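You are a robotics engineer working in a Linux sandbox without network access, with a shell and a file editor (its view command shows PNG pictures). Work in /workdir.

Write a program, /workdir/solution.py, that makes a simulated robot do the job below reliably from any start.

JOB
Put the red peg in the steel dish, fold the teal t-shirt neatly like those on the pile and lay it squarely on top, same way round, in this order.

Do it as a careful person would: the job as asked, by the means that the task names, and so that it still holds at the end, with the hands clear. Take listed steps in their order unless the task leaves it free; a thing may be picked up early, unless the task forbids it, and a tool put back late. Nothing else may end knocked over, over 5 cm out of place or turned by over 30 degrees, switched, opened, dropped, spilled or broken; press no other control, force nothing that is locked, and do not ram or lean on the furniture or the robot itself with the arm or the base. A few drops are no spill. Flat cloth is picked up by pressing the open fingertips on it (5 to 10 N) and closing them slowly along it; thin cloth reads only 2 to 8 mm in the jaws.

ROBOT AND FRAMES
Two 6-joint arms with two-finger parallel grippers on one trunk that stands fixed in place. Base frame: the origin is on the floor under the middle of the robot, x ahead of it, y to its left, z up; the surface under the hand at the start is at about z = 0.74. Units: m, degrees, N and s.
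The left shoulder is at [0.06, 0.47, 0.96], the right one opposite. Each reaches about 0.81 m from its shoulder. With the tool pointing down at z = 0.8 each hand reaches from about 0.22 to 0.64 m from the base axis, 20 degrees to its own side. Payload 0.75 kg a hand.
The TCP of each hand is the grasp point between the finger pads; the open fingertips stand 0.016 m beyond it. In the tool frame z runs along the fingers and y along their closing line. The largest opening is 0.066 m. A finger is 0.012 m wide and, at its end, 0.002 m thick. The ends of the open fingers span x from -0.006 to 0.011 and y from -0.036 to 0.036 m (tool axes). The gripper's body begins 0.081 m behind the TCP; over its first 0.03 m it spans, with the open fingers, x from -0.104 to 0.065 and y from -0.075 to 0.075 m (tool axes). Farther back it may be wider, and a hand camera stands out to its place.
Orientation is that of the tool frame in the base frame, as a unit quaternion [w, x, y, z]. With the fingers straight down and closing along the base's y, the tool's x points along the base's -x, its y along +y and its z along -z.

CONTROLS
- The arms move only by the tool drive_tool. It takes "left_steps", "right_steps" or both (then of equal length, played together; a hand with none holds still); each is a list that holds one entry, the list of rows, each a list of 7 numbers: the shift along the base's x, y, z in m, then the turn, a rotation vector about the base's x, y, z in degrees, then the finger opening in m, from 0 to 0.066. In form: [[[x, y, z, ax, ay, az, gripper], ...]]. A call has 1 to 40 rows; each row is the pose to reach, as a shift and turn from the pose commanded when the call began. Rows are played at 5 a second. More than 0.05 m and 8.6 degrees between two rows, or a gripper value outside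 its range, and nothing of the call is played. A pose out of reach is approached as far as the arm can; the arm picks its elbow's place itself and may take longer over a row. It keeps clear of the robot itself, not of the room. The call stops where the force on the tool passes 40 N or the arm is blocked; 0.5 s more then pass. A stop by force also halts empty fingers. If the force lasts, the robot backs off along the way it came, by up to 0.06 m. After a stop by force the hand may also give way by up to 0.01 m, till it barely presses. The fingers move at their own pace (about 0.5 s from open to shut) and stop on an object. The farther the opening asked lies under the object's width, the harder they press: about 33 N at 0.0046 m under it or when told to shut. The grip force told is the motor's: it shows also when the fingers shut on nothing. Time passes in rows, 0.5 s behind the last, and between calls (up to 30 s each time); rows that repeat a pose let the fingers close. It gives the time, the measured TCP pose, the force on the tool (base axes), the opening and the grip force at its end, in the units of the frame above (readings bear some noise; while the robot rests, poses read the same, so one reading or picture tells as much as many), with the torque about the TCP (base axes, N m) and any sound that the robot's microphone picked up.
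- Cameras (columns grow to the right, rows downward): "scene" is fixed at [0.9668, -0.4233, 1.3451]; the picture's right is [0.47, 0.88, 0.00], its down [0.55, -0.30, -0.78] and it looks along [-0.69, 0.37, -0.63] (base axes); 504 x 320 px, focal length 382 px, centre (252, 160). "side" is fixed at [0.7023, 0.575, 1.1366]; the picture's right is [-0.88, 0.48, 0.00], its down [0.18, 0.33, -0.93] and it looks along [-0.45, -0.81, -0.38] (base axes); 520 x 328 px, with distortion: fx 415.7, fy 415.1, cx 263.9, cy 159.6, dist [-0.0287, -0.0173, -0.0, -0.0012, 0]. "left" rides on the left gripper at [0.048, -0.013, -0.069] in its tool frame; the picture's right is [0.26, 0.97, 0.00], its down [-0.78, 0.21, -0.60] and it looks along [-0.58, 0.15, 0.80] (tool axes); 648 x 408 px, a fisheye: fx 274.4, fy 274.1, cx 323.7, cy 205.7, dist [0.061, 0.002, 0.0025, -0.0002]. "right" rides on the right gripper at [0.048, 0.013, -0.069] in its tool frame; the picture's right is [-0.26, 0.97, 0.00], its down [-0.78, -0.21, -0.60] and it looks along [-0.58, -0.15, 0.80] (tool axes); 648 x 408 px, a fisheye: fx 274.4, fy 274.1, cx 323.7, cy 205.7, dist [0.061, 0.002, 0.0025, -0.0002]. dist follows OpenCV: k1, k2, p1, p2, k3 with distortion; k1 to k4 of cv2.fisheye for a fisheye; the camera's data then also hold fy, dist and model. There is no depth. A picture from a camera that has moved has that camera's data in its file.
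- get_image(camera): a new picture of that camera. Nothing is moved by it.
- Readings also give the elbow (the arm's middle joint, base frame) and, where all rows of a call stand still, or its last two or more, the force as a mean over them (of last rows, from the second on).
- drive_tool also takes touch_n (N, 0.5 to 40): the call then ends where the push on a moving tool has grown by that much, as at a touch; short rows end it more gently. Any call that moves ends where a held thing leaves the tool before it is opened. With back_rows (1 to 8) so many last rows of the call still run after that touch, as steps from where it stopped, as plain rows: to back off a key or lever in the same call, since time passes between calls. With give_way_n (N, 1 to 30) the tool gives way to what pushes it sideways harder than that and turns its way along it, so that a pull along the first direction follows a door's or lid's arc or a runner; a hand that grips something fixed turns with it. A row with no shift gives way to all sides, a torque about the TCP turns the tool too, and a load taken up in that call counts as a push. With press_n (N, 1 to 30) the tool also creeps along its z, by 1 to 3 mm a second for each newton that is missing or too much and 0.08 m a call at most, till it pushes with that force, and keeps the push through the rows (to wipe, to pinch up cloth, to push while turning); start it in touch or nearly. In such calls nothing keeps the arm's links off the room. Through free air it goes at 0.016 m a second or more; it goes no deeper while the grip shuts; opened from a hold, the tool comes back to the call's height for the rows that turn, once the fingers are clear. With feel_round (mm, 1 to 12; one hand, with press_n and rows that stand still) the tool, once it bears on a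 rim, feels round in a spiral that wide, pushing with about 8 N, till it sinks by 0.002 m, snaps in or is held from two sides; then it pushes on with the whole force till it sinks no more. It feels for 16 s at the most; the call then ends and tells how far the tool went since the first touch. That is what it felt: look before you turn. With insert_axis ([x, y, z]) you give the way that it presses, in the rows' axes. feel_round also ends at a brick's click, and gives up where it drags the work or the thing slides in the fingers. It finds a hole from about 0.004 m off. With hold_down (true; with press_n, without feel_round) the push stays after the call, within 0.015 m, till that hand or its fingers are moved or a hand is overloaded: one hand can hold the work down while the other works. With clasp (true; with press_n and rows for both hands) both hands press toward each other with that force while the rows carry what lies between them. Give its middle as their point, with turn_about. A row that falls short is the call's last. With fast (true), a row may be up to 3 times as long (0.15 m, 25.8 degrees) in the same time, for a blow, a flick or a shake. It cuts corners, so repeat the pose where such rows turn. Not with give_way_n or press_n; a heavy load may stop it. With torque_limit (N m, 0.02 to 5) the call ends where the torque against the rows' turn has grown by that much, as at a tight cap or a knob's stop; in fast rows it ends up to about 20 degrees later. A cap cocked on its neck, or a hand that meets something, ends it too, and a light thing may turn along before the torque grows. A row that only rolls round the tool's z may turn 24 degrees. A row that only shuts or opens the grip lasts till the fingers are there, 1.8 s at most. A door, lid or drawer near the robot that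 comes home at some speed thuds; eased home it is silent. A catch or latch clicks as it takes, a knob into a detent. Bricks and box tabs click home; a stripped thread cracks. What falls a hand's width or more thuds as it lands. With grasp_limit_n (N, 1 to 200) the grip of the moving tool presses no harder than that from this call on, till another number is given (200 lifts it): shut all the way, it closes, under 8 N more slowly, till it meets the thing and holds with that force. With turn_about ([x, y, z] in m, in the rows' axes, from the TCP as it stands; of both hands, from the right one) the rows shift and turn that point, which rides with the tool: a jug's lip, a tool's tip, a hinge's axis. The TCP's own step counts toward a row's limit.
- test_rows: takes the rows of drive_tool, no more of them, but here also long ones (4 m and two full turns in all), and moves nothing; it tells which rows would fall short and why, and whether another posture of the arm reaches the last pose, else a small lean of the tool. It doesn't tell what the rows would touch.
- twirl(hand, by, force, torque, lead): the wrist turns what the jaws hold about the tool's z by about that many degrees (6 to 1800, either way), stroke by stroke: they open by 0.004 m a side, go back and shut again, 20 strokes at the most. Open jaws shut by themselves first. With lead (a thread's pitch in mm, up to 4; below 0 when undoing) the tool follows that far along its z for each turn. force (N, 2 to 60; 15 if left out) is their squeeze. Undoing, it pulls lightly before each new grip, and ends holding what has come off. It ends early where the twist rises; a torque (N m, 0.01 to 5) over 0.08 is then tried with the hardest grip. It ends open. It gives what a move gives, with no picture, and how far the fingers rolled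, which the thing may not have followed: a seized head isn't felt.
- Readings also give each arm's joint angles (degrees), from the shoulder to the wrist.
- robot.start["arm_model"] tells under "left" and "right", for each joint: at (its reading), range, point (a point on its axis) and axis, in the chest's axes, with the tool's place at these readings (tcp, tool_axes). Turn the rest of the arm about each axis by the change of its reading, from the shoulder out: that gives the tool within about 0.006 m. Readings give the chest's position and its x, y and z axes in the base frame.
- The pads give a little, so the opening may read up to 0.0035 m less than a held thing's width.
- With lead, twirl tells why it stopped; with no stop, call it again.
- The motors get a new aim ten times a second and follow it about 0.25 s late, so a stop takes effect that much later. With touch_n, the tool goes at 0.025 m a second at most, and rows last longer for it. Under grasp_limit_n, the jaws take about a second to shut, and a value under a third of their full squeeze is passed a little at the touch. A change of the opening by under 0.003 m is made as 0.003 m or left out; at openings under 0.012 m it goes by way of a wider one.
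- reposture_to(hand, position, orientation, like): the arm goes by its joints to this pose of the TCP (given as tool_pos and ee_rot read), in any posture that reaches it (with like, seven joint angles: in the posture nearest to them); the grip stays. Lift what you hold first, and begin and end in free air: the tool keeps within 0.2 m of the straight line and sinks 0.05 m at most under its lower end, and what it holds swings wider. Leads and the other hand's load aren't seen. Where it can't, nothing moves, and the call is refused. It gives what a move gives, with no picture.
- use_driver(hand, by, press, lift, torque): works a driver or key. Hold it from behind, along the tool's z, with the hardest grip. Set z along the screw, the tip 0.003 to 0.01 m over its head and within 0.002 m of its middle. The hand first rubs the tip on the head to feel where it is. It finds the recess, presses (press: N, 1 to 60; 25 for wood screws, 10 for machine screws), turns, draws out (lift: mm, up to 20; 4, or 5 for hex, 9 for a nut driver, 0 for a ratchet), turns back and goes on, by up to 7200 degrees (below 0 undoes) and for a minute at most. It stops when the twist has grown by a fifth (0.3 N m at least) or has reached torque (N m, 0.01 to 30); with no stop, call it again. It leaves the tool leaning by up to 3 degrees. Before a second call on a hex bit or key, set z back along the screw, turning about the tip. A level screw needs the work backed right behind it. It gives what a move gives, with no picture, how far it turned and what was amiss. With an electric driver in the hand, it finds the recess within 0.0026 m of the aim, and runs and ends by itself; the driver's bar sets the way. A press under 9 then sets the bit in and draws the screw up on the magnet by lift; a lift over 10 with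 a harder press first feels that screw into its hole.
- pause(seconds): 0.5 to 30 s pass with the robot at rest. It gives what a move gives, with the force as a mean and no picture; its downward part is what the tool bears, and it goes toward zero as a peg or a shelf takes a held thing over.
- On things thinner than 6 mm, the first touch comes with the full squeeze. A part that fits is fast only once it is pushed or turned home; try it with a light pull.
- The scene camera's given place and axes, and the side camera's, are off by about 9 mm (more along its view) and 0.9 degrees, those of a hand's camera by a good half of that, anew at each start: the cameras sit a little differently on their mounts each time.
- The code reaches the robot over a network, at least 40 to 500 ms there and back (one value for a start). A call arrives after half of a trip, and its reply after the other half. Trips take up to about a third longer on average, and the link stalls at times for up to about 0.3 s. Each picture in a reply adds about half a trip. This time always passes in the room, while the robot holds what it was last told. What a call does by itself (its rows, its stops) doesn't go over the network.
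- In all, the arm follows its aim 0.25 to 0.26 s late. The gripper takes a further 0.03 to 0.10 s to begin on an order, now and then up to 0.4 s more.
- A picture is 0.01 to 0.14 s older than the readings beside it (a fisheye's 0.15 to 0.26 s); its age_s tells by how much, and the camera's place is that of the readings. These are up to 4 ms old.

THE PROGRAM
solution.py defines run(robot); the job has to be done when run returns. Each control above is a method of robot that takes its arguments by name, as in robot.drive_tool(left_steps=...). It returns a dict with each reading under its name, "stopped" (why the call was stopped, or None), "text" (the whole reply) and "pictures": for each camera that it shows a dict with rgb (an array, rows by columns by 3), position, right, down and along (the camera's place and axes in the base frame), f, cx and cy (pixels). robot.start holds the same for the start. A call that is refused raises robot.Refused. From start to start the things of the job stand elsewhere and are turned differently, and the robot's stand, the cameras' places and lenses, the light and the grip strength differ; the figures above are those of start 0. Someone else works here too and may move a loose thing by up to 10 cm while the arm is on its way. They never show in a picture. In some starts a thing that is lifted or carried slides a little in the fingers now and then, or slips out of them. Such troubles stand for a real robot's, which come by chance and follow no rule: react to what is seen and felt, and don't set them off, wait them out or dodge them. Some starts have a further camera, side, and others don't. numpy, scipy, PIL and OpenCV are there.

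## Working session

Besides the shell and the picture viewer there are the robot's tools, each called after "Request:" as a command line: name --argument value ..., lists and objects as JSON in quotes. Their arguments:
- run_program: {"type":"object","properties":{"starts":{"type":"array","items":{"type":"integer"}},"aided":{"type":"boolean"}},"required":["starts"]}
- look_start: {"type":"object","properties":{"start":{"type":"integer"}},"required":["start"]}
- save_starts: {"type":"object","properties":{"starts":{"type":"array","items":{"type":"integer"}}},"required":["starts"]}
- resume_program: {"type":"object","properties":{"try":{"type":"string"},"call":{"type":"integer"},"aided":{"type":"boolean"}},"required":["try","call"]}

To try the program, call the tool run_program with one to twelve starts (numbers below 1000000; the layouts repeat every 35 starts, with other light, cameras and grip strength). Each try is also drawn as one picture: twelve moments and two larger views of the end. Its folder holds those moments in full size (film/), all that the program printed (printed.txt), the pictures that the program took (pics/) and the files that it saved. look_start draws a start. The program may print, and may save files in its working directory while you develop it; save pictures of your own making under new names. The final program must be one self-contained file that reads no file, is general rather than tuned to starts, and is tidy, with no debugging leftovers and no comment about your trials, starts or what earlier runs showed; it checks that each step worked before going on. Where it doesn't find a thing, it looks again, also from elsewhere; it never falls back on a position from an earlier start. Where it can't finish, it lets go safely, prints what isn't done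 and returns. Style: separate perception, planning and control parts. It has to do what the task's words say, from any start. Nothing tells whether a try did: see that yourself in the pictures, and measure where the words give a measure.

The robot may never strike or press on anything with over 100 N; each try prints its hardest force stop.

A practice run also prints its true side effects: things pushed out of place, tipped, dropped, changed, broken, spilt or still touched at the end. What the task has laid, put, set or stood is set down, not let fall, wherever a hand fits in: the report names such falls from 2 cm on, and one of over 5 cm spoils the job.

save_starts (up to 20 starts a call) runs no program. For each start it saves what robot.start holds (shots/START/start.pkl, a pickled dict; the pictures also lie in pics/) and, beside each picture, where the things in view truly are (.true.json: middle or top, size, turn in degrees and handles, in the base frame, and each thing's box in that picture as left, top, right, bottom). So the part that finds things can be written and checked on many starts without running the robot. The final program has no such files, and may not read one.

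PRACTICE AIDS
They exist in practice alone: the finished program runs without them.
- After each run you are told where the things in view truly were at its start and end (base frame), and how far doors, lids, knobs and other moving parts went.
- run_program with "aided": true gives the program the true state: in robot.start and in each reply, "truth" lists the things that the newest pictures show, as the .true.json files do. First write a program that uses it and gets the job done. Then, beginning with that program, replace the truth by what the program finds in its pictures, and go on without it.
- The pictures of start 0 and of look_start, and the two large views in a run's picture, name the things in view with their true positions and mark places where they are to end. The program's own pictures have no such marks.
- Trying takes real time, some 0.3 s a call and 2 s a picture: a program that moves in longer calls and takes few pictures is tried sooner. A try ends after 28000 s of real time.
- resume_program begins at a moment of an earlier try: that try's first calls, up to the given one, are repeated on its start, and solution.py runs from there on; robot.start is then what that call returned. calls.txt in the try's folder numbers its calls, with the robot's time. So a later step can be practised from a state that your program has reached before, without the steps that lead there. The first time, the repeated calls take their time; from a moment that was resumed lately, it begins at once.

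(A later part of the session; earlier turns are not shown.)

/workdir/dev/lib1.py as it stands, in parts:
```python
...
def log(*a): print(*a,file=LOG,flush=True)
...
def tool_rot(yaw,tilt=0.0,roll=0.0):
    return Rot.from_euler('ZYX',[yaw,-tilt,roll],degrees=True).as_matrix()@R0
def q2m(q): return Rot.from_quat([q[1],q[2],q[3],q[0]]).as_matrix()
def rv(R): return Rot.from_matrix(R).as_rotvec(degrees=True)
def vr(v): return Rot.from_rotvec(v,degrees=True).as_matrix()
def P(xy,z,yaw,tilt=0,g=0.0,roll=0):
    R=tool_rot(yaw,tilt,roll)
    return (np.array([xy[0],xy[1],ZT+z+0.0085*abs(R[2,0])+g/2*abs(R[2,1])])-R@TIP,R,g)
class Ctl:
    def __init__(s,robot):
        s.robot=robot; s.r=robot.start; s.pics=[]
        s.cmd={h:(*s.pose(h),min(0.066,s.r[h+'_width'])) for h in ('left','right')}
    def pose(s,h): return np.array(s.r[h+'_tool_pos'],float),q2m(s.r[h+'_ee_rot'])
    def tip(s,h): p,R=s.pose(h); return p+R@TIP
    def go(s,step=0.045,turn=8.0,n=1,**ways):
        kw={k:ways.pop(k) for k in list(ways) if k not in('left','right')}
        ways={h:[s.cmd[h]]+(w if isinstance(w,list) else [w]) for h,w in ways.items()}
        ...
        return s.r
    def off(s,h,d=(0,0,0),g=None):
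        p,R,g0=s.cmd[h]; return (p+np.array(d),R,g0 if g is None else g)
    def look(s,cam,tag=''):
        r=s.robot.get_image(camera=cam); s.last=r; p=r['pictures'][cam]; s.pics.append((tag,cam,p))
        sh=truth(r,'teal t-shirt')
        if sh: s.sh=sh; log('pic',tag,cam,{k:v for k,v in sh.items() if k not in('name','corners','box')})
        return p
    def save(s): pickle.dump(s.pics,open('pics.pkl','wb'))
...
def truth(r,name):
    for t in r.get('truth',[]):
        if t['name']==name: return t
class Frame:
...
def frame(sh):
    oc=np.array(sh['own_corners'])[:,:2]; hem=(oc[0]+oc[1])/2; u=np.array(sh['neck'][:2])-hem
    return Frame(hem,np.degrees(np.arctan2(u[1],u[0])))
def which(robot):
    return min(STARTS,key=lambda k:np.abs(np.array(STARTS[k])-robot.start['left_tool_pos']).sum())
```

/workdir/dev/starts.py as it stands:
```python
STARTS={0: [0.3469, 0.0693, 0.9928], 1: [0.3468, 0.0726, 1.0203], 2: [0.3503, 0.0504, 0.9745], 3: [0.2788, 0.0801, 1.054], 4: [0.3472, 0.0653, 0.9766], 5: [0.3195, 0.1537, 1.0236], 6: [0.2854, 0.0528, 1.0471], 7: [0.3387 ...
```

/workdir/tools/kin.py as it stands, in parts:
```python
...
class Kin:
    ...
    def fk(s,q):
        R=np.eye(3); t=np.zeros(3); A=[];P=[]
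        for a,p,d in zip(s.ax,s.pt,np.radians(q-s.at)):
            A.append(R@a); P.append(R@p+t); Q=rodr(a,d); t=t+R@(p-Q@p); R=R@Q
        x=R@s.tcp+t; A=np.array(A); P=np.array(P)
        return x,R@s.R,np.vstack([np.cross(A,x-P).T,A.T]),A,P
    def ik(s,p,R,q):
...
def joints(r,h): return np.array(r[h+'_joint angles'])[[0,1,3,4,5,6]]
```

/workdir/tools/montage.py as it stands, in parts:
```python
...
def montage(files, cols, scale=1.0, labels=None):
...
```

Request:
run_program --starts '[0,3,6,9,7,11]' --aided true

```text
start 0: the program ran to its end; ended at 19 s after 9 calls; force stops 0; side effects: none; picture: runs/005_start0/film.png
truly, at the start (base frame, m): red peg middle [0.318, -0.205, 0.748], turned -177.0 degrees; tee dish top [0.56, -0.35, 0.744], turned -90.0 degrees; teal t-shirt middle [0.492, 0.151, 0.742], its own corners (two of the hem, then the upper outer ends) [[0.312, -0.07, 0.742], [0.225, 0.252, 0.742], [0.537, 0.425, 0.743], [0.668, -0.062, 0.743]], the middle of its top edge [0.688, 0.204, 0.742], 100% lying open; folded orange t-shirt middle [0.345, -0.433, 0.792], turned -87.0 degrees; folded yellow t-shirt middle [0.358, -0.431, 0.771], turned -86.0 degrees; steel dish middle [0.56, -0.35, 0.754], turned -90.0 degrees; folded red t-shirt middle [0.351, -0.428, 0.75], turned -89.0 degrees; red peg box middle [0.43, -0.605, 0.755], turned -3.0 degrees; yellow laundry soap middle [0.295, -0.605, 0.755], turned 3.0 degrees; green starch box middle [0.42, -0.7, 0.756], turned 1.0 degrees; purple whitener bottle middle [0.53, -0.71, 0.775], turned -90.0 degrees
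truly, at the end (base frame, m): red peg middle [0.318, -0.205, 0.748], turned -177.0 degrees; tee dish top [0.56, -0.35, 0.744], turned -90.0 degrees; teal t-shirt middle [0.438, 0.07, 0.742], its own corners (two of the hem, then the upper outer ends) [[0.567, -0.182, 0.742], [0.241, -0.133, 0.742], [0.206, 0.219, 0.742], [0.702, 0.147, 0.742]], the middle of its top edge [0.465, 0.27, 0.742], 100% lying open; folded orange t-shirt middle [0.345, -0.433, 0.792], turned -87.0 degrees; folded yellow t-shirt middle [0.358, -0.431, 0.771], turned -86.0 degrees; folded red t-shirt middle [0.351, -0.428, 0.75], turned -89.0 degrees; steel dish middle [0.56, -0.35, 0.754], turned -90.0 degrees; yellow laundry soap middle [0.295, -0.605, 0.755], turned 3.0 degrees; red peg box middle [0.43, -0.605, 0.755], turned -3.0 degrees; green key cap middle [0.37, 0.485, 0.75], turned 180.0 degrees; silver key cap middle [0.295, 0.485, 0.75], turned 180.0 degrees

start 3: the program ran to its end; ended at 16 s after 9 calls; force stops 0; side effects: none; picture: runs/005_start3/film.png
truly, at the start (base frame, m): red peg middle [0.437, -0.194, 0.748], turned 38.0 degrees; tee dish top [0.56, -0.35, 0.744], turned -90.0 degrees; teal t-shirt middle [0.517, 0.13, 0.742], its own corners (two of the hem, then the upper outer ends) [[0.31, -0.066, 0.742], [0.265, 0.264, 0.742], [0.597, 0.395, 0.743], [0.665, -0.105, 0.743]], the middle of its top edge [0.718, 0.157, 0.742], 100% lying open; folded orange t-shirt middle [0.342, -0.424, 0.792], turned -88.0 degrees; folded yellow t-shirt middle [0.355, -0.423, 0.771], turned -87.0 degrees; folded red t-shirt middle [0.347, -0.42, 0.75], turned -90.0 degrees; steel dish middle [0.56, -0.35, 0.754], turned -90.0 degrees
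truly, at the end (base frame, m): red peg middle [0.449, -0.206, 0.748], turned 16.0 degrees; tee dish top [0.56, -0.35, 0.744], turned -90.0 degrees; teal t-shirt middle [0.441, 0.072, 0.742], its own corners (two of the hem, then the upper outer ends) [[0.563, -0.184, 0.742], [0.238, -0.126, 0.742], [0.214, 0.228, 0.742], [0.708, 0.142, 0.742]], the middle of its top edge [0.474, 0.269, 0.742], 100% lying open; folded orange t-shirt middle [0.342, -0.424, 0.792], turned -88.0 degrees; folded yellow t-shirt middle [0.355, -0.423, 0.771], turned -87.0 degrees; folded red t-shirt middle [0.347, -0.42, 0.75], turned -90.0 degrees; steel dish middle [0.56, -0.35, 0.754], turned -90.0 degrees; yellow laundry soap middle [0.295, -0.605, 0.755], turned 3.0 degrees; red peg box middle [0.43, -0.605, 0.755], turned -3.0 degrees; green key cap middle [0.37, 0.485, 0.75], turned 180.0 degrees; silver key cap middle [0.295, 0.485, 0.75], turned 180.0 degrees

start 6: the program ran to its end; ended at 20 s after 11 calls; force stops 0; side effects: none; picture: runs/005_start6/film.png
truly, at the start (base frame, m): red peg middle [0.283, -0.172, 0.748], turned -126.0 degrees; tee dish top [0.56, -0.35, 0.744], turned -90.0 degrees; teal t-shirt middle [0.493, 0.182, 0.742], its own corners (two of the hem, then the upper outer ends) [[0.288, -0.016, 0.742], [0.24, 0.314, 0.742], [0.571, 0.448, 0.743], [0.643, -0.052, 0.743]], the middle of its top edge [0.694, 0.211, 0.742], 100% lying open; folded orange t-shirt middle [0.343, -0.39, 0.792], turned -87.0 degrees; folded yellow t-shirt middle [0.356, -0.388, 0.771], turned -86.0 degrees; folded red t-shirt middle [0.349, -0.385, 0.75], turned -88.0 degrees; steel dish middle [0.56, -0.35, 0.754], turned -90.0 degrees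; yellow laundry soap middle [0.295, -0.605, 0.755], turned 3.0 degrees; red peg box middle [0.43, -0.605, 0.755], turned -3.0 degrees
truly, at the end (base frame, m): red peg middle [0.283, -0.172, 0.748], turned -126.0 degrees; tee dish top [0.56, -0.35, 0.744], turned -90.0 degrees; teal t-shirt middle [0.459, 0.072, 0.743], its own corners (two of the hem, then the upper outer ends) [[0.547, -0.19, 0.743], [0.264, -0.11, 0.742], [0.25, 0.246, 0.743], [0.716, 0.107, 0.742]], the middle of its top edge [0.5, 0.264, 0.742], 95% lying open; folded orange t-shirt middle [0.343, -0.39, 0.792], turned -87.0 degrees; folded yellow t-shirt middle [0.356, -0.388, 0.771], turned -86.0 degrees; folded red t-shirt middle [0.349, -0.385, 0.75], turned -88.0 degrees; steel dish middle [0.56, -0.35, 0.754], turned -90.0 degrees; yellow laundry soap middle [0.295, -0.605, 0.755], turned 3.0 degrees; red peg box middle [0.43, -0.605, 0.755], turned -3.0 degrees; green key cap middle [0.37, 0.485, 0.75], turned 180.0 degrees; silver key cap middle [0.295, 0.485, 0.75], turned 180.0 degrees

start 9: the program ran to its end; ended at 32 s after 22 calls; force stops 0; side effects: none; picture: runs/005_start9/film.png
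truly, at the start (base frame, m): red peg middle [0.332, -0.154, 0.748], turned -148.0 degrees; tee dish top [0.51, -0.3, 0.744], turned -90.0 degrees; teal t-shirt middle [0.438, 0.18, 0.742], its own corners (two of the hem, then the upper outer ends) [[0.222, -0.006, 0.742], [0.193, 0.326, 0.742], [0.531, 0.442, 0.743], [0.574, -0.061, 0.743]], the middle of its top edge [0.64, 0.198, 0.742], 100% lying open; folded orange t-shirt middle [0.297, -0.328, 0.792], turned -95.0 degrees; folded yellow t-shirt middle [0.307, -0.334, 0.771], turned -94.0 degrees; folded red t-shirt middle [0.301, -0.33, 0.75], turned -97.0 degrees; steel dish middle [0.51, -0.3, 0.754], turned -90.0 degrees; red peg box middle [0.38, -0.555, 0.755], turned -3.0 degrees; yellow laundry soap middle [0.245, -0.555, 0.755], turned 3.0 degrees
truly, at the end (base frame, m): red peg middle [0.332, -0.154, 0.748], turned -148.0 degrees; tee dish top [0.51, -0.3, 0.744], turned -90.0 degrees; teal t-shirt middle [0.443, 0.146, 0.746], its own corners (two of the hem, then the upper outer ends) [[0.222, 0.003, 0.742], [0.265, 0.313, 0.742], [0.474, 0.193, 0.755], [0.578, -0.056, 0.742]], the middle of its top edge [0.634, 0.205, 0.742], 75% lying open; folded orange t-shirt middle [0.297, -0.328, 0.792], turned -95.0 degrees; folded yellow t-shirt middle [0.307, -0.334, 0.771], turned -94.0 degrees; folded red t-shirt middle [0.301, -0.33, 0.75], turned -97.0 degrees; steel dish middle [0.51, -0.3, 0.754], turned -90.0 degrees; red peg box middle [0.38, -0.555, 0.755], turned -3.0 degrees; yellow laundry soap middle [0.245, -0.555, 0.755], turned 3.0 degrees

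start 7: the program ran to its end; ended at 36 s after 22 calls; force stops 0; side effects: none; picture: runs/005_start7/film.png
truly, at the start (base frame, m): red peg middle [0.386, -0.184, 0.748], turned 26.0 degrees; tee dish top [0.51, -0.35, 0.744], turned -90.0 degrees; teal t-shirt middle [0.453, 0.11, 0.742], its own corners (two of the hem, then the upper outer ends) [[0.254, -0.095, 0.742], [0.196, 0.233, 0.742], [0.522, 0.378, 0.743], [0.61, -0.118, 0.743]], the middle of its top edge [0.653, 0.145, 0.742], 100% lying open; folded orange t-shirt middle [0.302, -0.422, 0.792], turned -91.0 degrees; folded yellow t-shirt middle [0.313, -0.425, 0.771], turned -90.0 degrees; steel dish middle [0.51, -0.35, 0.754], turned -90.0 degrees; folded red t-shirt middle [0.306, -0.421, 0.75], turned -93.0 degrees; red peg box middle [0.38, -0.605, 0.755], turned -3.0 degrees; yellow laundry soap middle [0.245, -0.605, 0.755], turned 3.0 degrees
truly, at the end (base frame, m): red peg middle [0.386, -0.184, 0.748], turned 26.0 degrees; tee dish top [0.51, -0.35, 0.744], turned -90.0 degrees; teal t-shirt middle [0.46, 0.089, 0.744], its own corners (two of the hem, then the upper outer ends) [[0.26, -0.084, 0.742], [0.251, 0.236, 0.745], [0.56, 0.053, 0.758], [0.619, -0.097, 0.742]], the middle of its top edge [0.647, 0.169, 0.742], 78% lying open; folded orange t-shirt middle [0.302, -0.422, 0.792], turned -91.0 degrees; folded yellow t-shirt middle [0.313, -0.425, 0.771], turned -90.0 degrees; steel dish middle [0.51, -0.35, 0.754], turned -90.0 degrees; folded red t-shirt middle [0.306, -0.421, 0.75], turned -93.0 degrees; red peg box middle [0.38, -0.605, 0.755], turned -3.0 degrees; yellow laundry soap middle [0.245, -0.605, 0.755], turned 3.0 degrees

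start 11: the program ran to its end; ended at 36 s after 22 calls; force stops 0; side effects: none; picture: runs/005_start11/film.png
truly, at the start (base frame, m): red peg middle [0.444, -0.211, 0.748], turned -60.0 degrees; tee dish top [0.56, -0.35, 0.744], turned -90.0 degrees; teal t-shirt middle [0.471, 0.111, 0.742], its own corners (two of the hem, then the upper outer ends) [[0.265, -0.086, 0.742], [0.219, 0.243, 0.742], [0.55, 0.377, 0.743], [0.62, -0.123, 0.743]], the middle of its top edge [0.672, 0.139, 0.742], 100% lying open; folded orange t-shirt middle [0.344, -0.411, 0.792], turned -87.0 degrees; folded yellow t-shirt middle [0.357, -0.41, 0.771], turned -86.0 degrees; folded red t-shirt middle [0.351, -0.407, 0.75], turned -89.0 degrees; steel dish middle [0.56, -0.35, 0.754], turned -90.0 degrees; red peg box middle [0.43, -0.605, 0.755], turned -3.0 degrees; yellow laundry soap middle [0.295, -0.605, 0.755], turned 3.0 degrees
truly, at the end (base frame, m): red peg middle [0.444, -0.211, 0.748], turned -60.0 degrees; tee dish top [0.56, -0.35, 0.744], turned -90.0 degrees; teal t-shirt middle [0.474, 0.095, 0.745], its own corners (two of the hem, then the upper outer ends) [[0.265, -0.079, 0.742], [0.254, 0.253, 0.743], [0.492, 0.226, 0.761], [0.624, -0.117, 0.742]], the middle of its top edge [0.667, 0.147, 0.742], 85% lying open; folded orange t-shirt middle [0.344, -0.411, 0.792], turned -87.0 degrees; folded yellow t-shirt middle [0.357, -0.41, 0.771], turned -86.0 degrees; folded red t-shirt middle [0.351, -0.407, 0.75], turned -89.0 degrees; steel dish middle [0.56, -0.35, 0.754], turned -90.0 degrees; silver key cap middle [0.295, 0.485, 0.75], turned 180.0 degrees; green key cap middle [0.37, 0.485, 0.75], turned 180.0 degrees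; red peg box middle [0.43, -0.605, 0.755], turned -3.0 degrees; yellow laundry soap middle [0.295, -0.605, 0.755], turned 3.0 degrees; silver key cap middle [0.295, 0.54, 0.75], turned 180.0 degrees; silver key cap middle [0.37, 0.54, 0.75], turned 180.0 degrees
```

```bash
cd /workdir; cat > tools/show.py <<'E'
import sys,pickle,glob; sys.path.insert(0,'tools')
from geo import *; from montage import montage
# usage: show.py run starts(comma) cols scale filter...
run,starts,cols,scale=sys.argv[1],sys.argv[2].split(','),int(sys.argv[3]),float(sys.argv[4]); flt=sys.argv[5:]
ims=[];labs=[]
for s in starts:
    for tag,cam,p in pickle.load(open(f'runs/{run}_start{s}/pics.pkl','rb')):
        lab=f'{s} {tag} {cam}'
        if not flt or any(f in lab for f in flt): ims.append(p['rgb'][:,:,::-1].copy()); labs.append(lab)
cv2.imwrite('viz/m1.png',montage(ims,cols,scale,labs))
E
python3 tools/show.py 005 0,3,6 3 0.8; cp viz/m1.png viz/m2.png;  python3 tools/show.py 005 9,7,11 4 0.7; cut -c1-200 runs/005_start0/log.txt runs/005_start9/log.txt | grep -v ^pic
```

```text
t=3.5 left tip [0.555 0.232 0.798] err [-6.  0.  4.] dR [-0.8  1.4 -0.1] F [-16.9, 6.1, 2.2] w 0.0389  rt 4  
t=3.5 right tip [0.383 0.034 0.793] err [-3. -6. -2.] dR [-0.5 -0.   0.1] F [-10.8, -19.9, 3.6] w 0.0389  rt 4  
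t=5.5 left tip [0.561 0.231 0.744] err [-0. -1. 14.] dR [-1.3  0.4 -0.1] F [-6.4, 2.0, 12.0] w 0.0389  rt 8  
t=5.5 right tip [0.387 0.04  0.744] err [ 1.  0. 13.] dR [ 1.  -1.1  0.2] F [-2.7, -3.0, 12.0] w 0.0389  rt 8  
t=10.4 left tip [0.397 0.16  0.743] err [16. 10. 15.] dR [-0.1 -2.7 -4.2] F [11.6, -5.7, 10.8] w 0.0389  rt 61  
t=10.4 right tip [ 0.505 -0.066  0.741] err [-14.   3.  13.] dR [ 3.2  0.9 -5.8] F [-25.6, -18.4, 12.9] w 0.0386  rt 61  
t=12.7 left tip [0.385 0.163 0.838] err [  5.  13. -10.] dR [ 1.9  0.  -3.6] F [0.6, 0.1, -6.6] w 0.0389  rt 14  
t=12.7 right tip [ 0.503 -0.075  0.832] err [-16.  -5. -16.] dR [ 1.   2.6 -5.8] F [-3.8, -4.1, -3.6] w 0.0389  rt 14  
t=16.5 right tip [ 0.343 -0.299  0.992] err [-8.  1. -0.] dR [-0.5 -1.8 -5.3] F [12.2, 7.8, 2.0] w 0.0  rt 4  
t=16.5 left tip [0.34  0.147 1.002] err [ 10.   6. -10.] dR [ 1.   0.6 -3.2] F [1.1, -0.4, -7.9] w 0.0  rt 4  
t=17.7 left tip [0.34  0.147 1.004] err [10.  6. -8.] dR [ 0.9  0.5 -3.3] F [-0.1, -0.7, -7.4] w 0.0  rt 2  
t=2.8 left tip [0.478 0.403 0.786] err [-9.  3.  4.] dR [-0.6  2.1  0.1] F [-11.8, 1.4, 3.7] w 0.0301  rt 3  
t=4.2 left tip [0.487 0.403 0.742] err [-0.  3. 18.] dR [-0.7  0.5  0.1] F [-13.2, 2.2, 22.4] w 0.0298  rt 8  
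t=7.6 left tip [0.491 0.402 0.742] err [ 3.  1. 19.] dR [-0.7  0.   0.2] F [-6.8, 0.9, 19.7] w 0.0029  rt 49  
t=10.6 left tip [0.504 0.166 0.761] err [-4.  5.  4.] dR [ 0.2  2.  -0.1] F [-15.7, 11.5, 4.5] w 0.0029  rt 36  
t=12.6 left tip [0.504 0.165 0.76 ] err [-4.  5.  3.] dR [ 0.1  1.9 -0.1] F [-2.8, 2.0, -0.6] w 0.0298  rt 15  
t=13.6 left tip [0.502 0.167 0.815] err [ -6.   6. -22.] dR [ 1.2  3.7 -0.3] F [0.1, 1.1, -8.3] w 0.0298  rt 7  
t=16.4 left tip [0.333 0.14  1.004] err [ 3. -0. -8.] dR [ 0.5  0.7 -0.3] F [11.9, -13.5, 0.9] w 0.0  rt 7  
t=19.5 left tip [0.213 0.311 0.792] err [-1. -0. 10.] dR [-0.5  1.   0.2] F [-0.6, -1.8, 7.2] w 0.0301  rt 3  
t=20.3 left tip [0.214 0.311 0.789] err [-0.  0. 65.] dR [-0.6  1.   0.2] F [1.4, -1.0, 7.9] w 0.0301  rt 1  
t=23.0 left tip [0.213 0.312 0.788] err [-1.  1. 65.] dR [-0.6  1.2  0.1] F [-2.9, 2.3, 4.2] w 0.0  rt 2  
t=26.0 left tip [0.221 0.207 0.82 ] err [-2.  6. 63.] dR [ 0.2  1.4 -0.1] F [-5.0, 7.5, 3.7] w 0.0  rt 4  
t=27.5 left tip [0.222 0.206 0.819] err [-2.  5. 62.] dR [ 0.1  1.5 -0.1] F [-1.2, 1.0, 0.2] w 0.0301  rt 1  
t=28.6 left tip [0.221 0.207 0.889] err [-2.  6. 52.] dR [ 1.2  2.2 -0.2] F [0.0, -0.8, -8.3] w 0.0301  rt 1  
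t=31.4 left tip [0.327 0.141 1.07 ] err [-3.  1. 58.] dR [-0.6 -0.1 -0.5] F [-10.2, 11.5, -8.2] w 0.0  rt 3  
```

View /workdir/viz/m2.png

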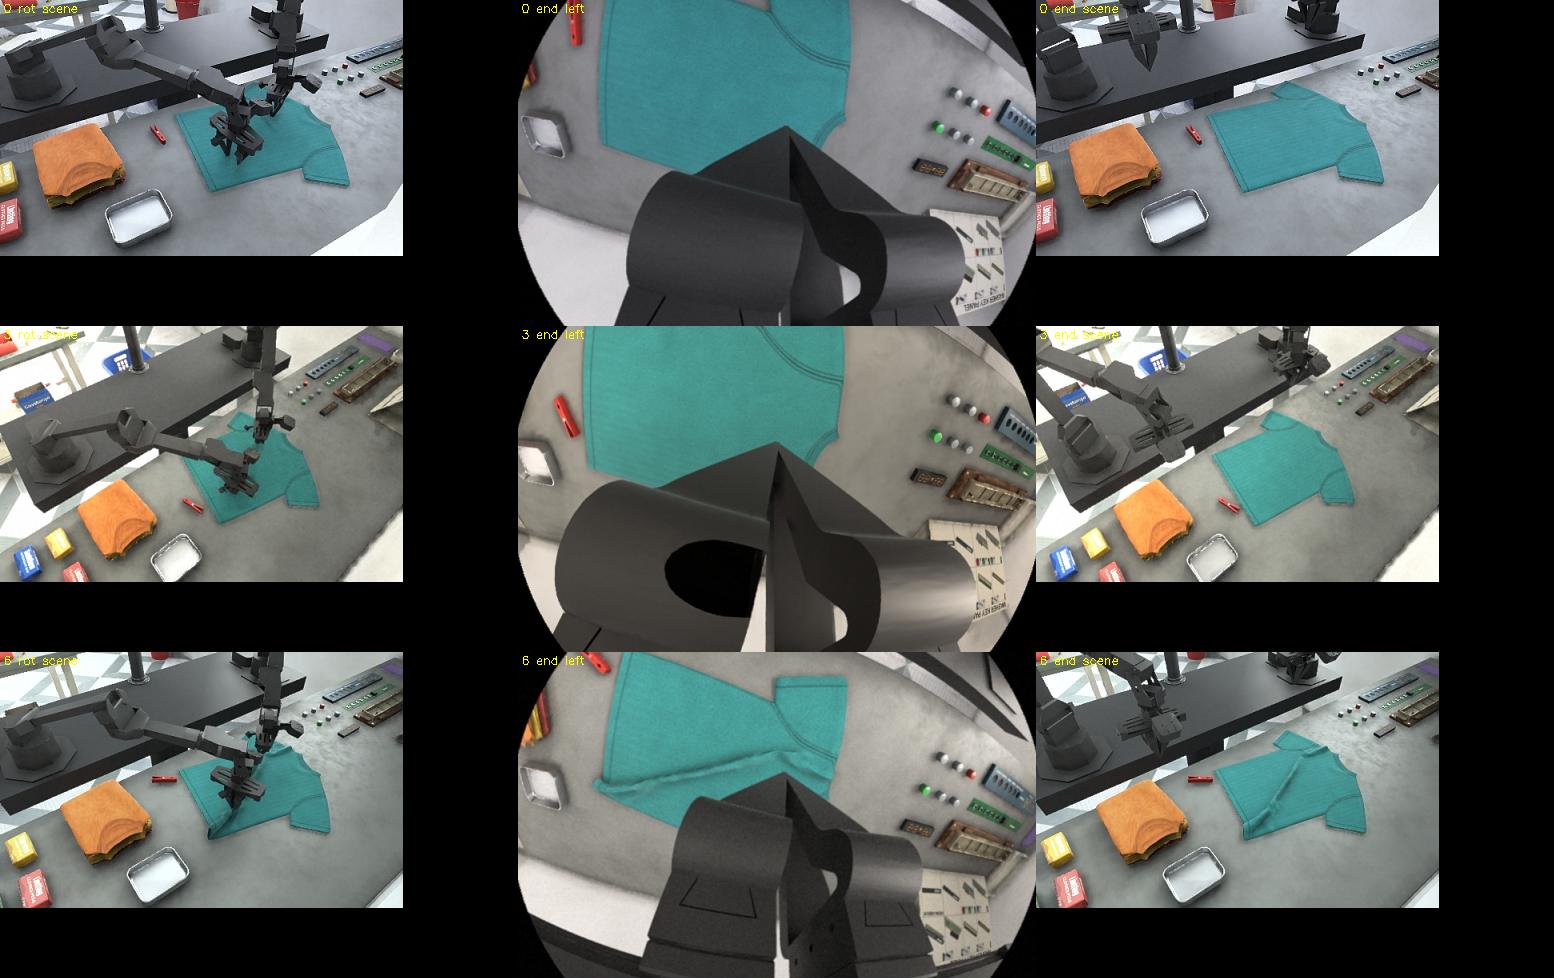

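View /workdir/viz/m1.png

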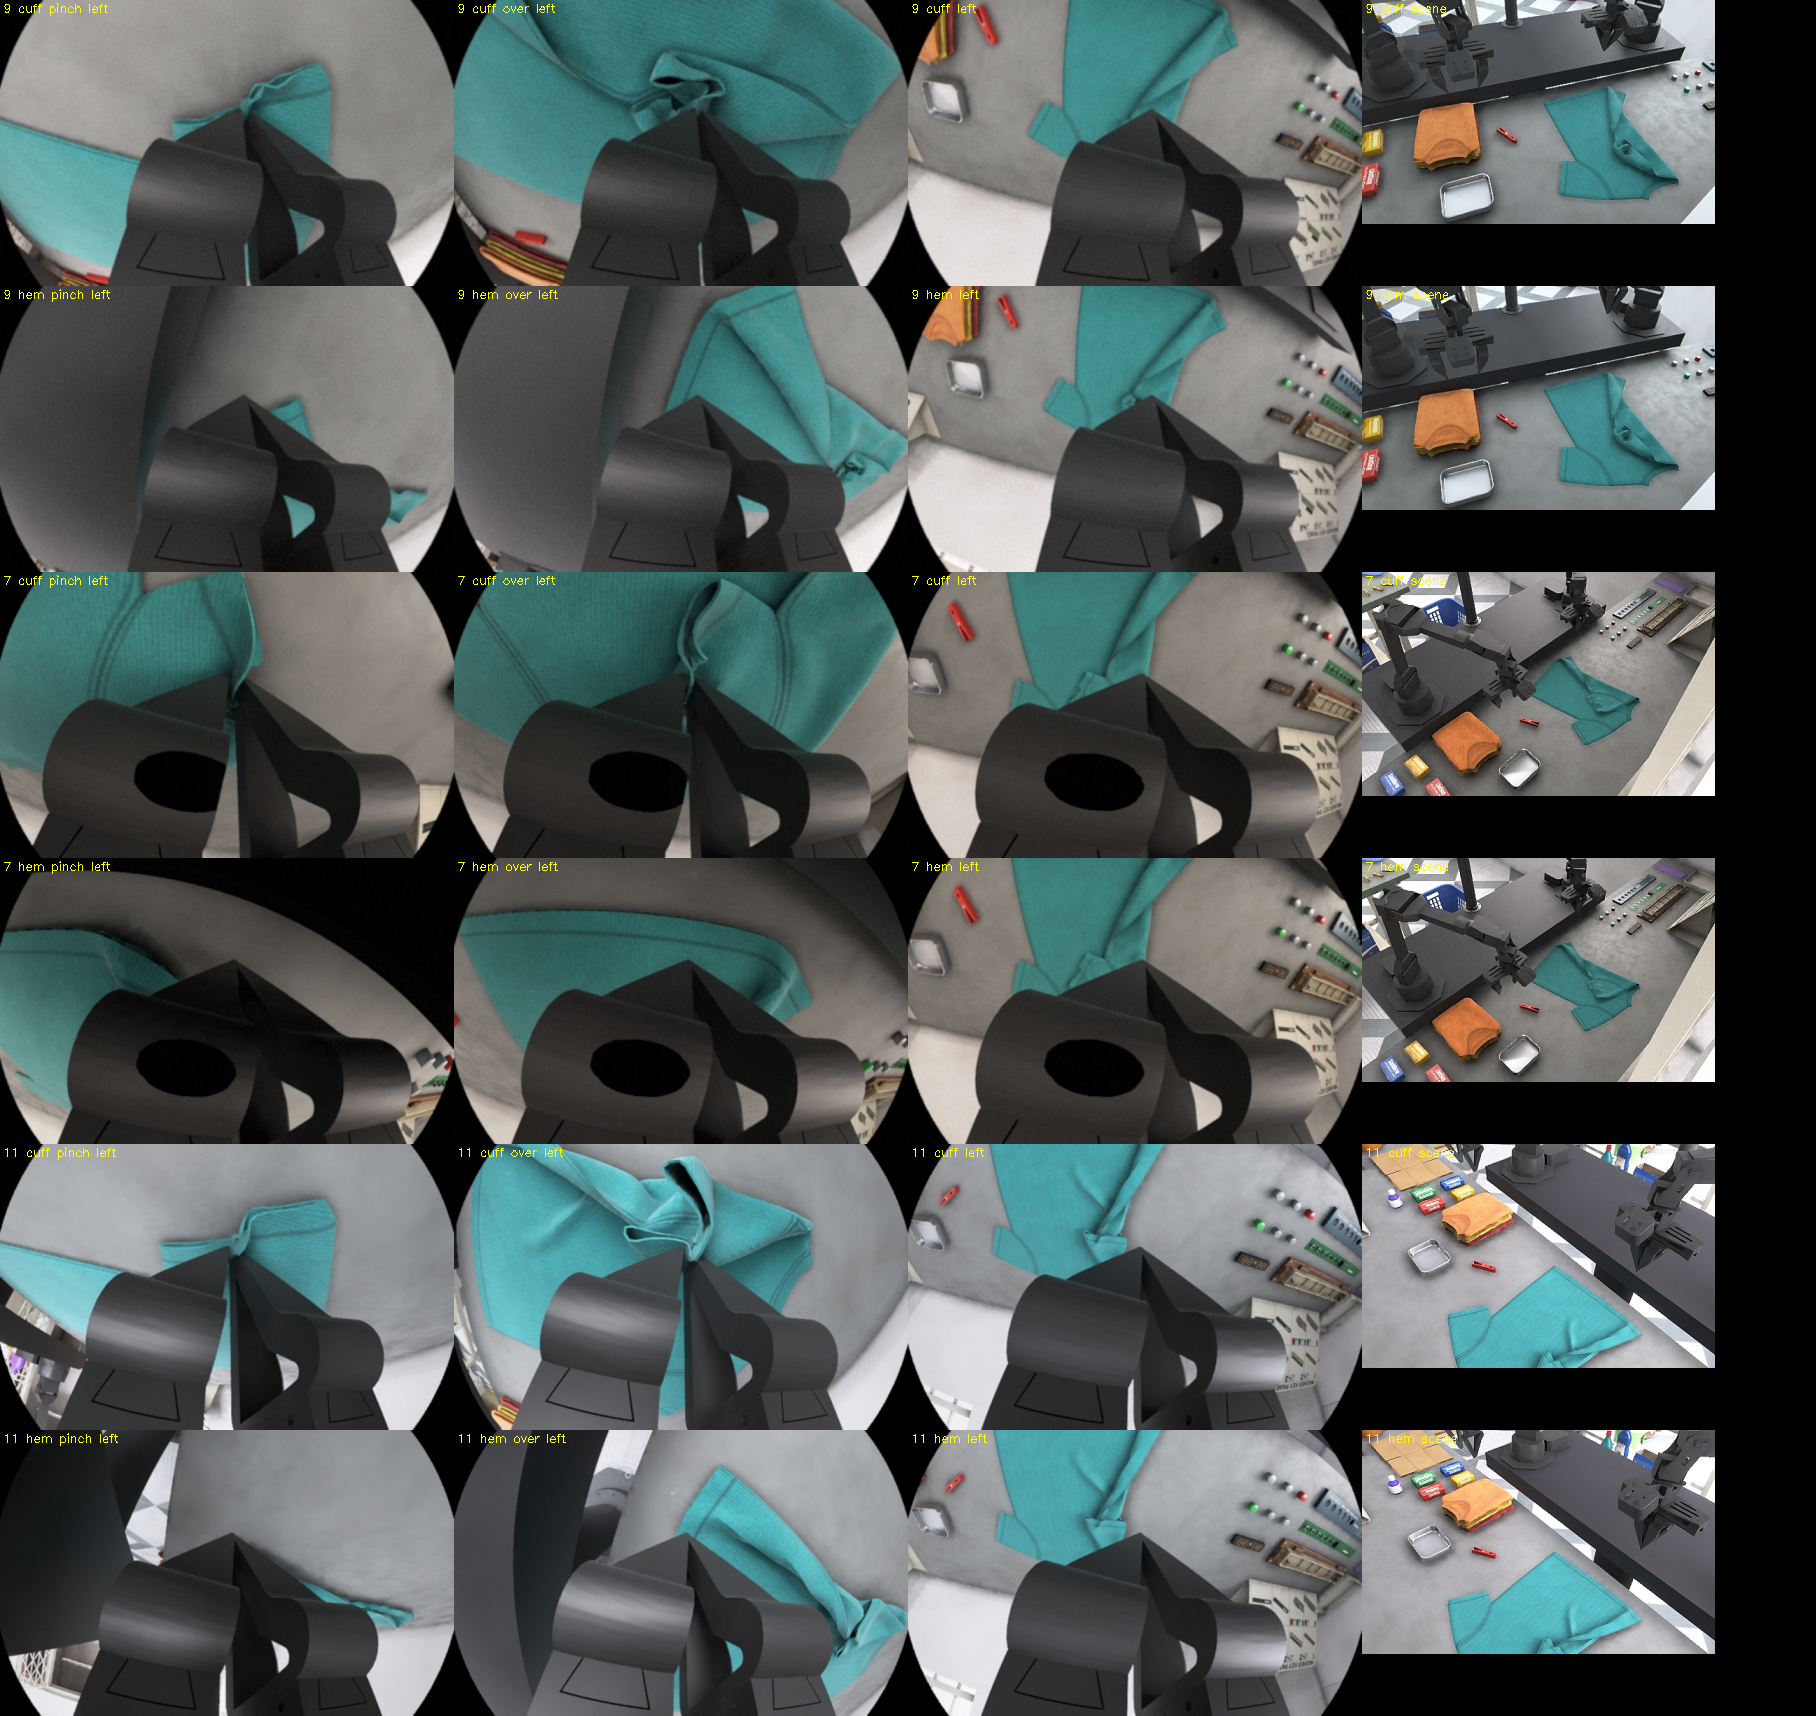

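```bash
cd /workdir; python3 - <<'E'
s=open('dev/lib1.py').read()
kin=open('tools/kin.py').read().split('\n',2)[2]
a=s.index('class Ctl:'); b=s.index('    def off(')
new=kin+'''
LAG=np.array([0.25,1.1,0.9,0.7,0.6,0.5])
STD=('clock','left_','right_','chest','left joints','right joints')
class Ctl:
    def __init__(s,robot):
        s.robot=robot; s.r=robot.start; s.pics=[]; H=('left','right')
        s.cmd={h:(*s.pose(h),min(0.066,s.r[h+'_width'])) for h in H}
        s.sent={h:s.pose(h) for h in H}; s.K={h:Kin(robot.start,h) for h in H}
        s.q={h:joints(s.r,h) for h in H}; s.lag={h:np.zeros(6) for h in H}
    def pose(s,h): return np.array(s.r[h+'_tool_pos'],float),q2m(s.r[h+'_ee_rot'])
    def tip(s,h): p,R=s.pose(h); return p+R@TIP
    def lead(s,h,row):
        p,R,g=row; q,e=s.K[h].ik(p,R,s.q[h])
        if e>0.002: log('  UNREACHABLE',h,np.round(p,3),round(e,3))
        s.lag[h]=np.clip(s.lag[h]+2.0*(q-s.q[h]),-LAG,LAG); s.q[h]=q
        d=s.K[h].fk(q)[2]@np.radians(s.lag[h])
        return p+d[:3],Rot.from_rotvec(d[3:]).as_matrix()@R,g
    def go(s,step=0.03,turn=6.0,n=1,**ways):
        kw={k:ways.pop(k) for k in list(ways) if k not in('left','right')}
        ways={h:[s.cmd[h]]+(w if isinstance(w,list) else [w]) for h,w in ways.items()}
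        rows={h:[] for h in ways}
        for i in range(len(next(iter(ways.values())))-1):
            m=n
            for h,w in ways.items():
                m=max(m,int(np.ceil(np.linalg.norm(w[i+1][0]-w[i][0])/step-1e-6)),int(np.ceil(np.linalg.norm(rv(w[i+1][1]@w[i][1].T))/turn-1e-6)))
            for h,w in ways.items():
                (p0,Ra,g0),(p1,Rb,g1)=w[i],w[i+1]; v=rv(Rb@Ra.T)
                rows[h]+=[(p0+(p1-p0)*k/m,vr(v*k/m)@Ra,g0+(g1-g0)*k/m) for k in range(1,m+1)]
        N=len(next(iter(rows.values())))
        for i in range(0,N,40):
            led={}
            for h,p in rows.items():
                led[h]=[]; p0,Ra=s.sent[h]
                for row in p[i:i+40]:
                    q,R,g=s.lead(h,row); d=q-p0; v=rv(R@Ra.T)
                    p0=p0+d*min(1,0.049/max(1e-9,np.linalg.norm(d))); Ra=vr(v*min(1,8.4/max(1e-9,np.linalg.norm(v))))@Ra
                    led[h].append((p0,Ra,g))
            args={h+'_steps':[[[*map(float,q-s.sent[h][0]),*map(float,rv(R@s.sent[h][1].T)),float(np.clip(g,0,0.066))] for q,R,g in p]] for h,p in led.items()}
            t=time.time(); s.r=s.robot.drive_tool(**args,**kw)
            extra=[l for l in s.r['text'].split('\\n') if not l.startswith(STD)]
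            for h,p in rows.items():
                s.cmd[h]=p[i:i+40][-1]; s.sent[h]=led[h][-1][:2]; q,R,g=s.cmd[h]; m,Rm=s.pose(h)
                log(f"t={s.r['clock']:.1f} {h} tip {np.round(s.tip(h),3)} err {np.round((m-q)*1000)} dR {np.round(rv(Rm@R.T),1)} F {s.r[h+'_wrist_force']} w {s.r[h+'_width']} {kw or ''} rt {time.time()-t:.0f}")
            if extra: log('  !!',extra)
            if s.r['stopped']:
                for h in rows: s.cmd[h]=(*s.pose(h),s.cmd[h][2]); s.sent[h]=s.pose(h); s.q[h]=joints(s.r,h); s.lag[h]*=0
                break
        return s.r
'''
open('dev/lib2.py','w').write(s[:a]+new+s[b:])
E
cat > dev/e4.py <<'E'
def both(c,W,**kw): c.go(left=[w[0] for w in W],right=[w[1] for w in W],**kw)
def survey(c,tag,l=(0.30,0.17),r=(0.30,-0.15)):
    c.go(left=P(l,0.27,0,0,0.066),right=P(r,0.27,0,0,0.066)); c.look('left',tag); c.look('right',tag); c.look('scene',tag)
def slide(c,F,G,A,B,yl,yr,tl=(0,0),tr=(0,0),n=16,depth=0.004,g=0.04,z0=0.0):
    def at(w,z):
        H=Frame(F(0.24,0)+(G(0.24,0)-F(0.24,0))*w,F.ang+(G.ang-F.ang)*w); d=H.ang-F.ang
        return P(H(A[0]-0.24,A[1]),z,yl+d,tl[0]+(tl[1]-tl[0])*w,g),P(H(B[0]-0.24,B[1]),z,yr+d,tr[0]+(tr[1]-tr[0])*w,g)
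    both(c,[at(0,0.05+z0)]); both(c,[at(0,z0-depth)],step=0.015)
    both(c,[at(w,z0-depth) for w in np.linspace(0,1,n+1)[1:]]+[at(1,z0+0.06)])
def sidefold(c,F,sg,V,tag):
    w=V.get('w',0.0945); g=V.get('g',0.04); bite=V.get('bite',0.028); hf=V.get('hf',0.75); z1=V.get('z1',0.015)
    spots={'left':(0.30,0.237),'right':(V.get('sh',0.03),0.167)}
    yaw=0 # closing along base y is yaw 0; we need closing across the shirt
    Y={'left':F.ang-180,'right':F.ang}; T=V.get('tilt',{'left':0,'right':0})
    def pose(h,t,z,gg,lean):
        roll=lean*sg*(1 if h=='right' else -1)
        return P(F(spots[h][0],sg*t),z,Y[h],T[h],gg,roll)
    tin={h:spots[h][1]-bite for h in spots}
    c.go(**{h:pose(h,tin[h]+g/2,0.04,g,0) for h in spots})
    c.go(**{h:pose(h,tin[h]+g/2,-0.008,g,0) for h in spots},step=0.015)
    c.look('left',tag+' down'); c.look('right',tag+' down')
    keep=V.get('keep',1.0)
    tc={h:tin[h]+g/2*(1-keep) for h in spots}
    c.go(**{h:pose(h,tc[h],-0.008,0,0) for h in spots},n=8)
    c.look('left',tag+' pinch'); c.look('right',tag+' pinch')
    ways={h:[] for h in spots}; n=12
    for k in range(1,n+1):
        th=np.pi*k/n; u=(1-np.cos(th))/2
        for h in spots:
            r=tin[h]-w
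            ways[h].append(pose(h,w+r*np.cos(th)+(tc[h]-tin[h])*(1-u)-V.get('over',0.0)*u,z1*u+0.004+hf*r*np.sin(th),0,V.get('lean',0)*u))
    c.go(**ways); c.look('left',tag+' over'); c.look('right',tag+' over'); c.look('scene',tag+' over')
    c.go(**{h:c.off(h,g=0.025) for h in spots},n=1)
    d=np.r_[-sg*F.v*0.03,0.03]
    c.go(**{h:[c.off(h,d),c.off(h,d+[0,0,0.06])] for h in spots})
    survey(c,tag)
def reach(c):
    def ok(**W):
        a={h+'_steps':[[[*map(float,p[0]-c.sent[h][0]),*map(float,rv(p[1]@c.sent[h][1].T)),p[2]] for p in w]] for h,w in W.items()}
        return c.robot.test_rows(**a)['text']
    log(ok(right=[P((0.35,-0.2),0.1,0)]))
    for yaw,tilt,roll in ((0,0,0),(90,0,0),(-90,0,0),(90,25,0),(90,0,20),(90,0,-20)):
        for x in (0.26,0.24,0.22,0.2,0.18):
            t=ok(right=[P((x,-0.15),0.2,yaw,tilt,0.04,roll),P((x,-0.15),0,yaw,tilt,0.04,roll)]); log('plate',yaw,tilt,roll,x,t[:150])
            if 'short by' in t: break
    for y in (-0.33,-0.43):
      for yaw,tilt,roll in ((90,0,0),(-90,0,0),(0,0,0),(90,25,0),(-90,25,0)):
        for x in (0.28,0.25,0.22,0.2,0.18):
            t=ok(right=[P((0.4,y),0.25,yaw,tilt,0,roll),P((0.35,y),0.15,yaw,tilt,0,roll),P((x,y),0.08,yaw,tilt,0.0,roll)]); log('pile',y,yaw,tilt,roll,x,t[:150])
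            if 'short by' in t: break
    for tilt in (0,15,30):
        for d in (0.16,0.13,0.11,0.09,0.075,0.06):
            t=ok(left=[P((0.4,0.25),0.15,-90,tilt),P((0.4,d),0,-90,tilt)],right=[P((0.4,-0.25),0.15,90,tilt),P((0.4,-d),0,90,tilt)]); log('pair',tilt,d,t[:150])
            if 'short by' in t: break
def run(robot):
    c=Ctl(robot); F=frame(truth(robot.start,'teal t-shirt')); k=which(robot)
    V={0:{},3:{'lean':30},6:{'keep':0.0},9:{'lean':30,'hf':0.5,'z1':0.008},7:{'lean':45,'bite':0.02},11:{'lean':30,'over':0.01,'hf':1.0}}.get(k)
    try:
        if V is None: return reach(c)
        G=Frame((0.50,-0.16),92)
        slide(c,F,G,(0.32,0.07),(0.07,-0.09),-40,30,(15,0),(20,10))
        survey(c,'rot'); F=frame(c.sh)
        V['tilt']={'left':15,'right':15}
        sidefold(c,F,1,V,'near')
    finally: c.save()
E
cat dev/lib2.py dev/starts.py dev/e4.py > solution.py; python3 - <<'E'
import sys; sys.path.insert(0,'/workdir'); import os; os.chdir('/tmp')
import solution as S, numpy as np
# check lean direction: near fold (sg=+1), shirt at 90 deg: fold line is at smaller x than the placed edge; fingers should point to -x
for h,Y in(('left',-90),('right',90)):
    print(h,S.tool_rot(Y,0,30*(1 if h=='right' else -1))[:,2].round(2))
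E
```

```text
left [-0.5  -0.   -0.87]
right [-0.5   0.   -0.87]
```

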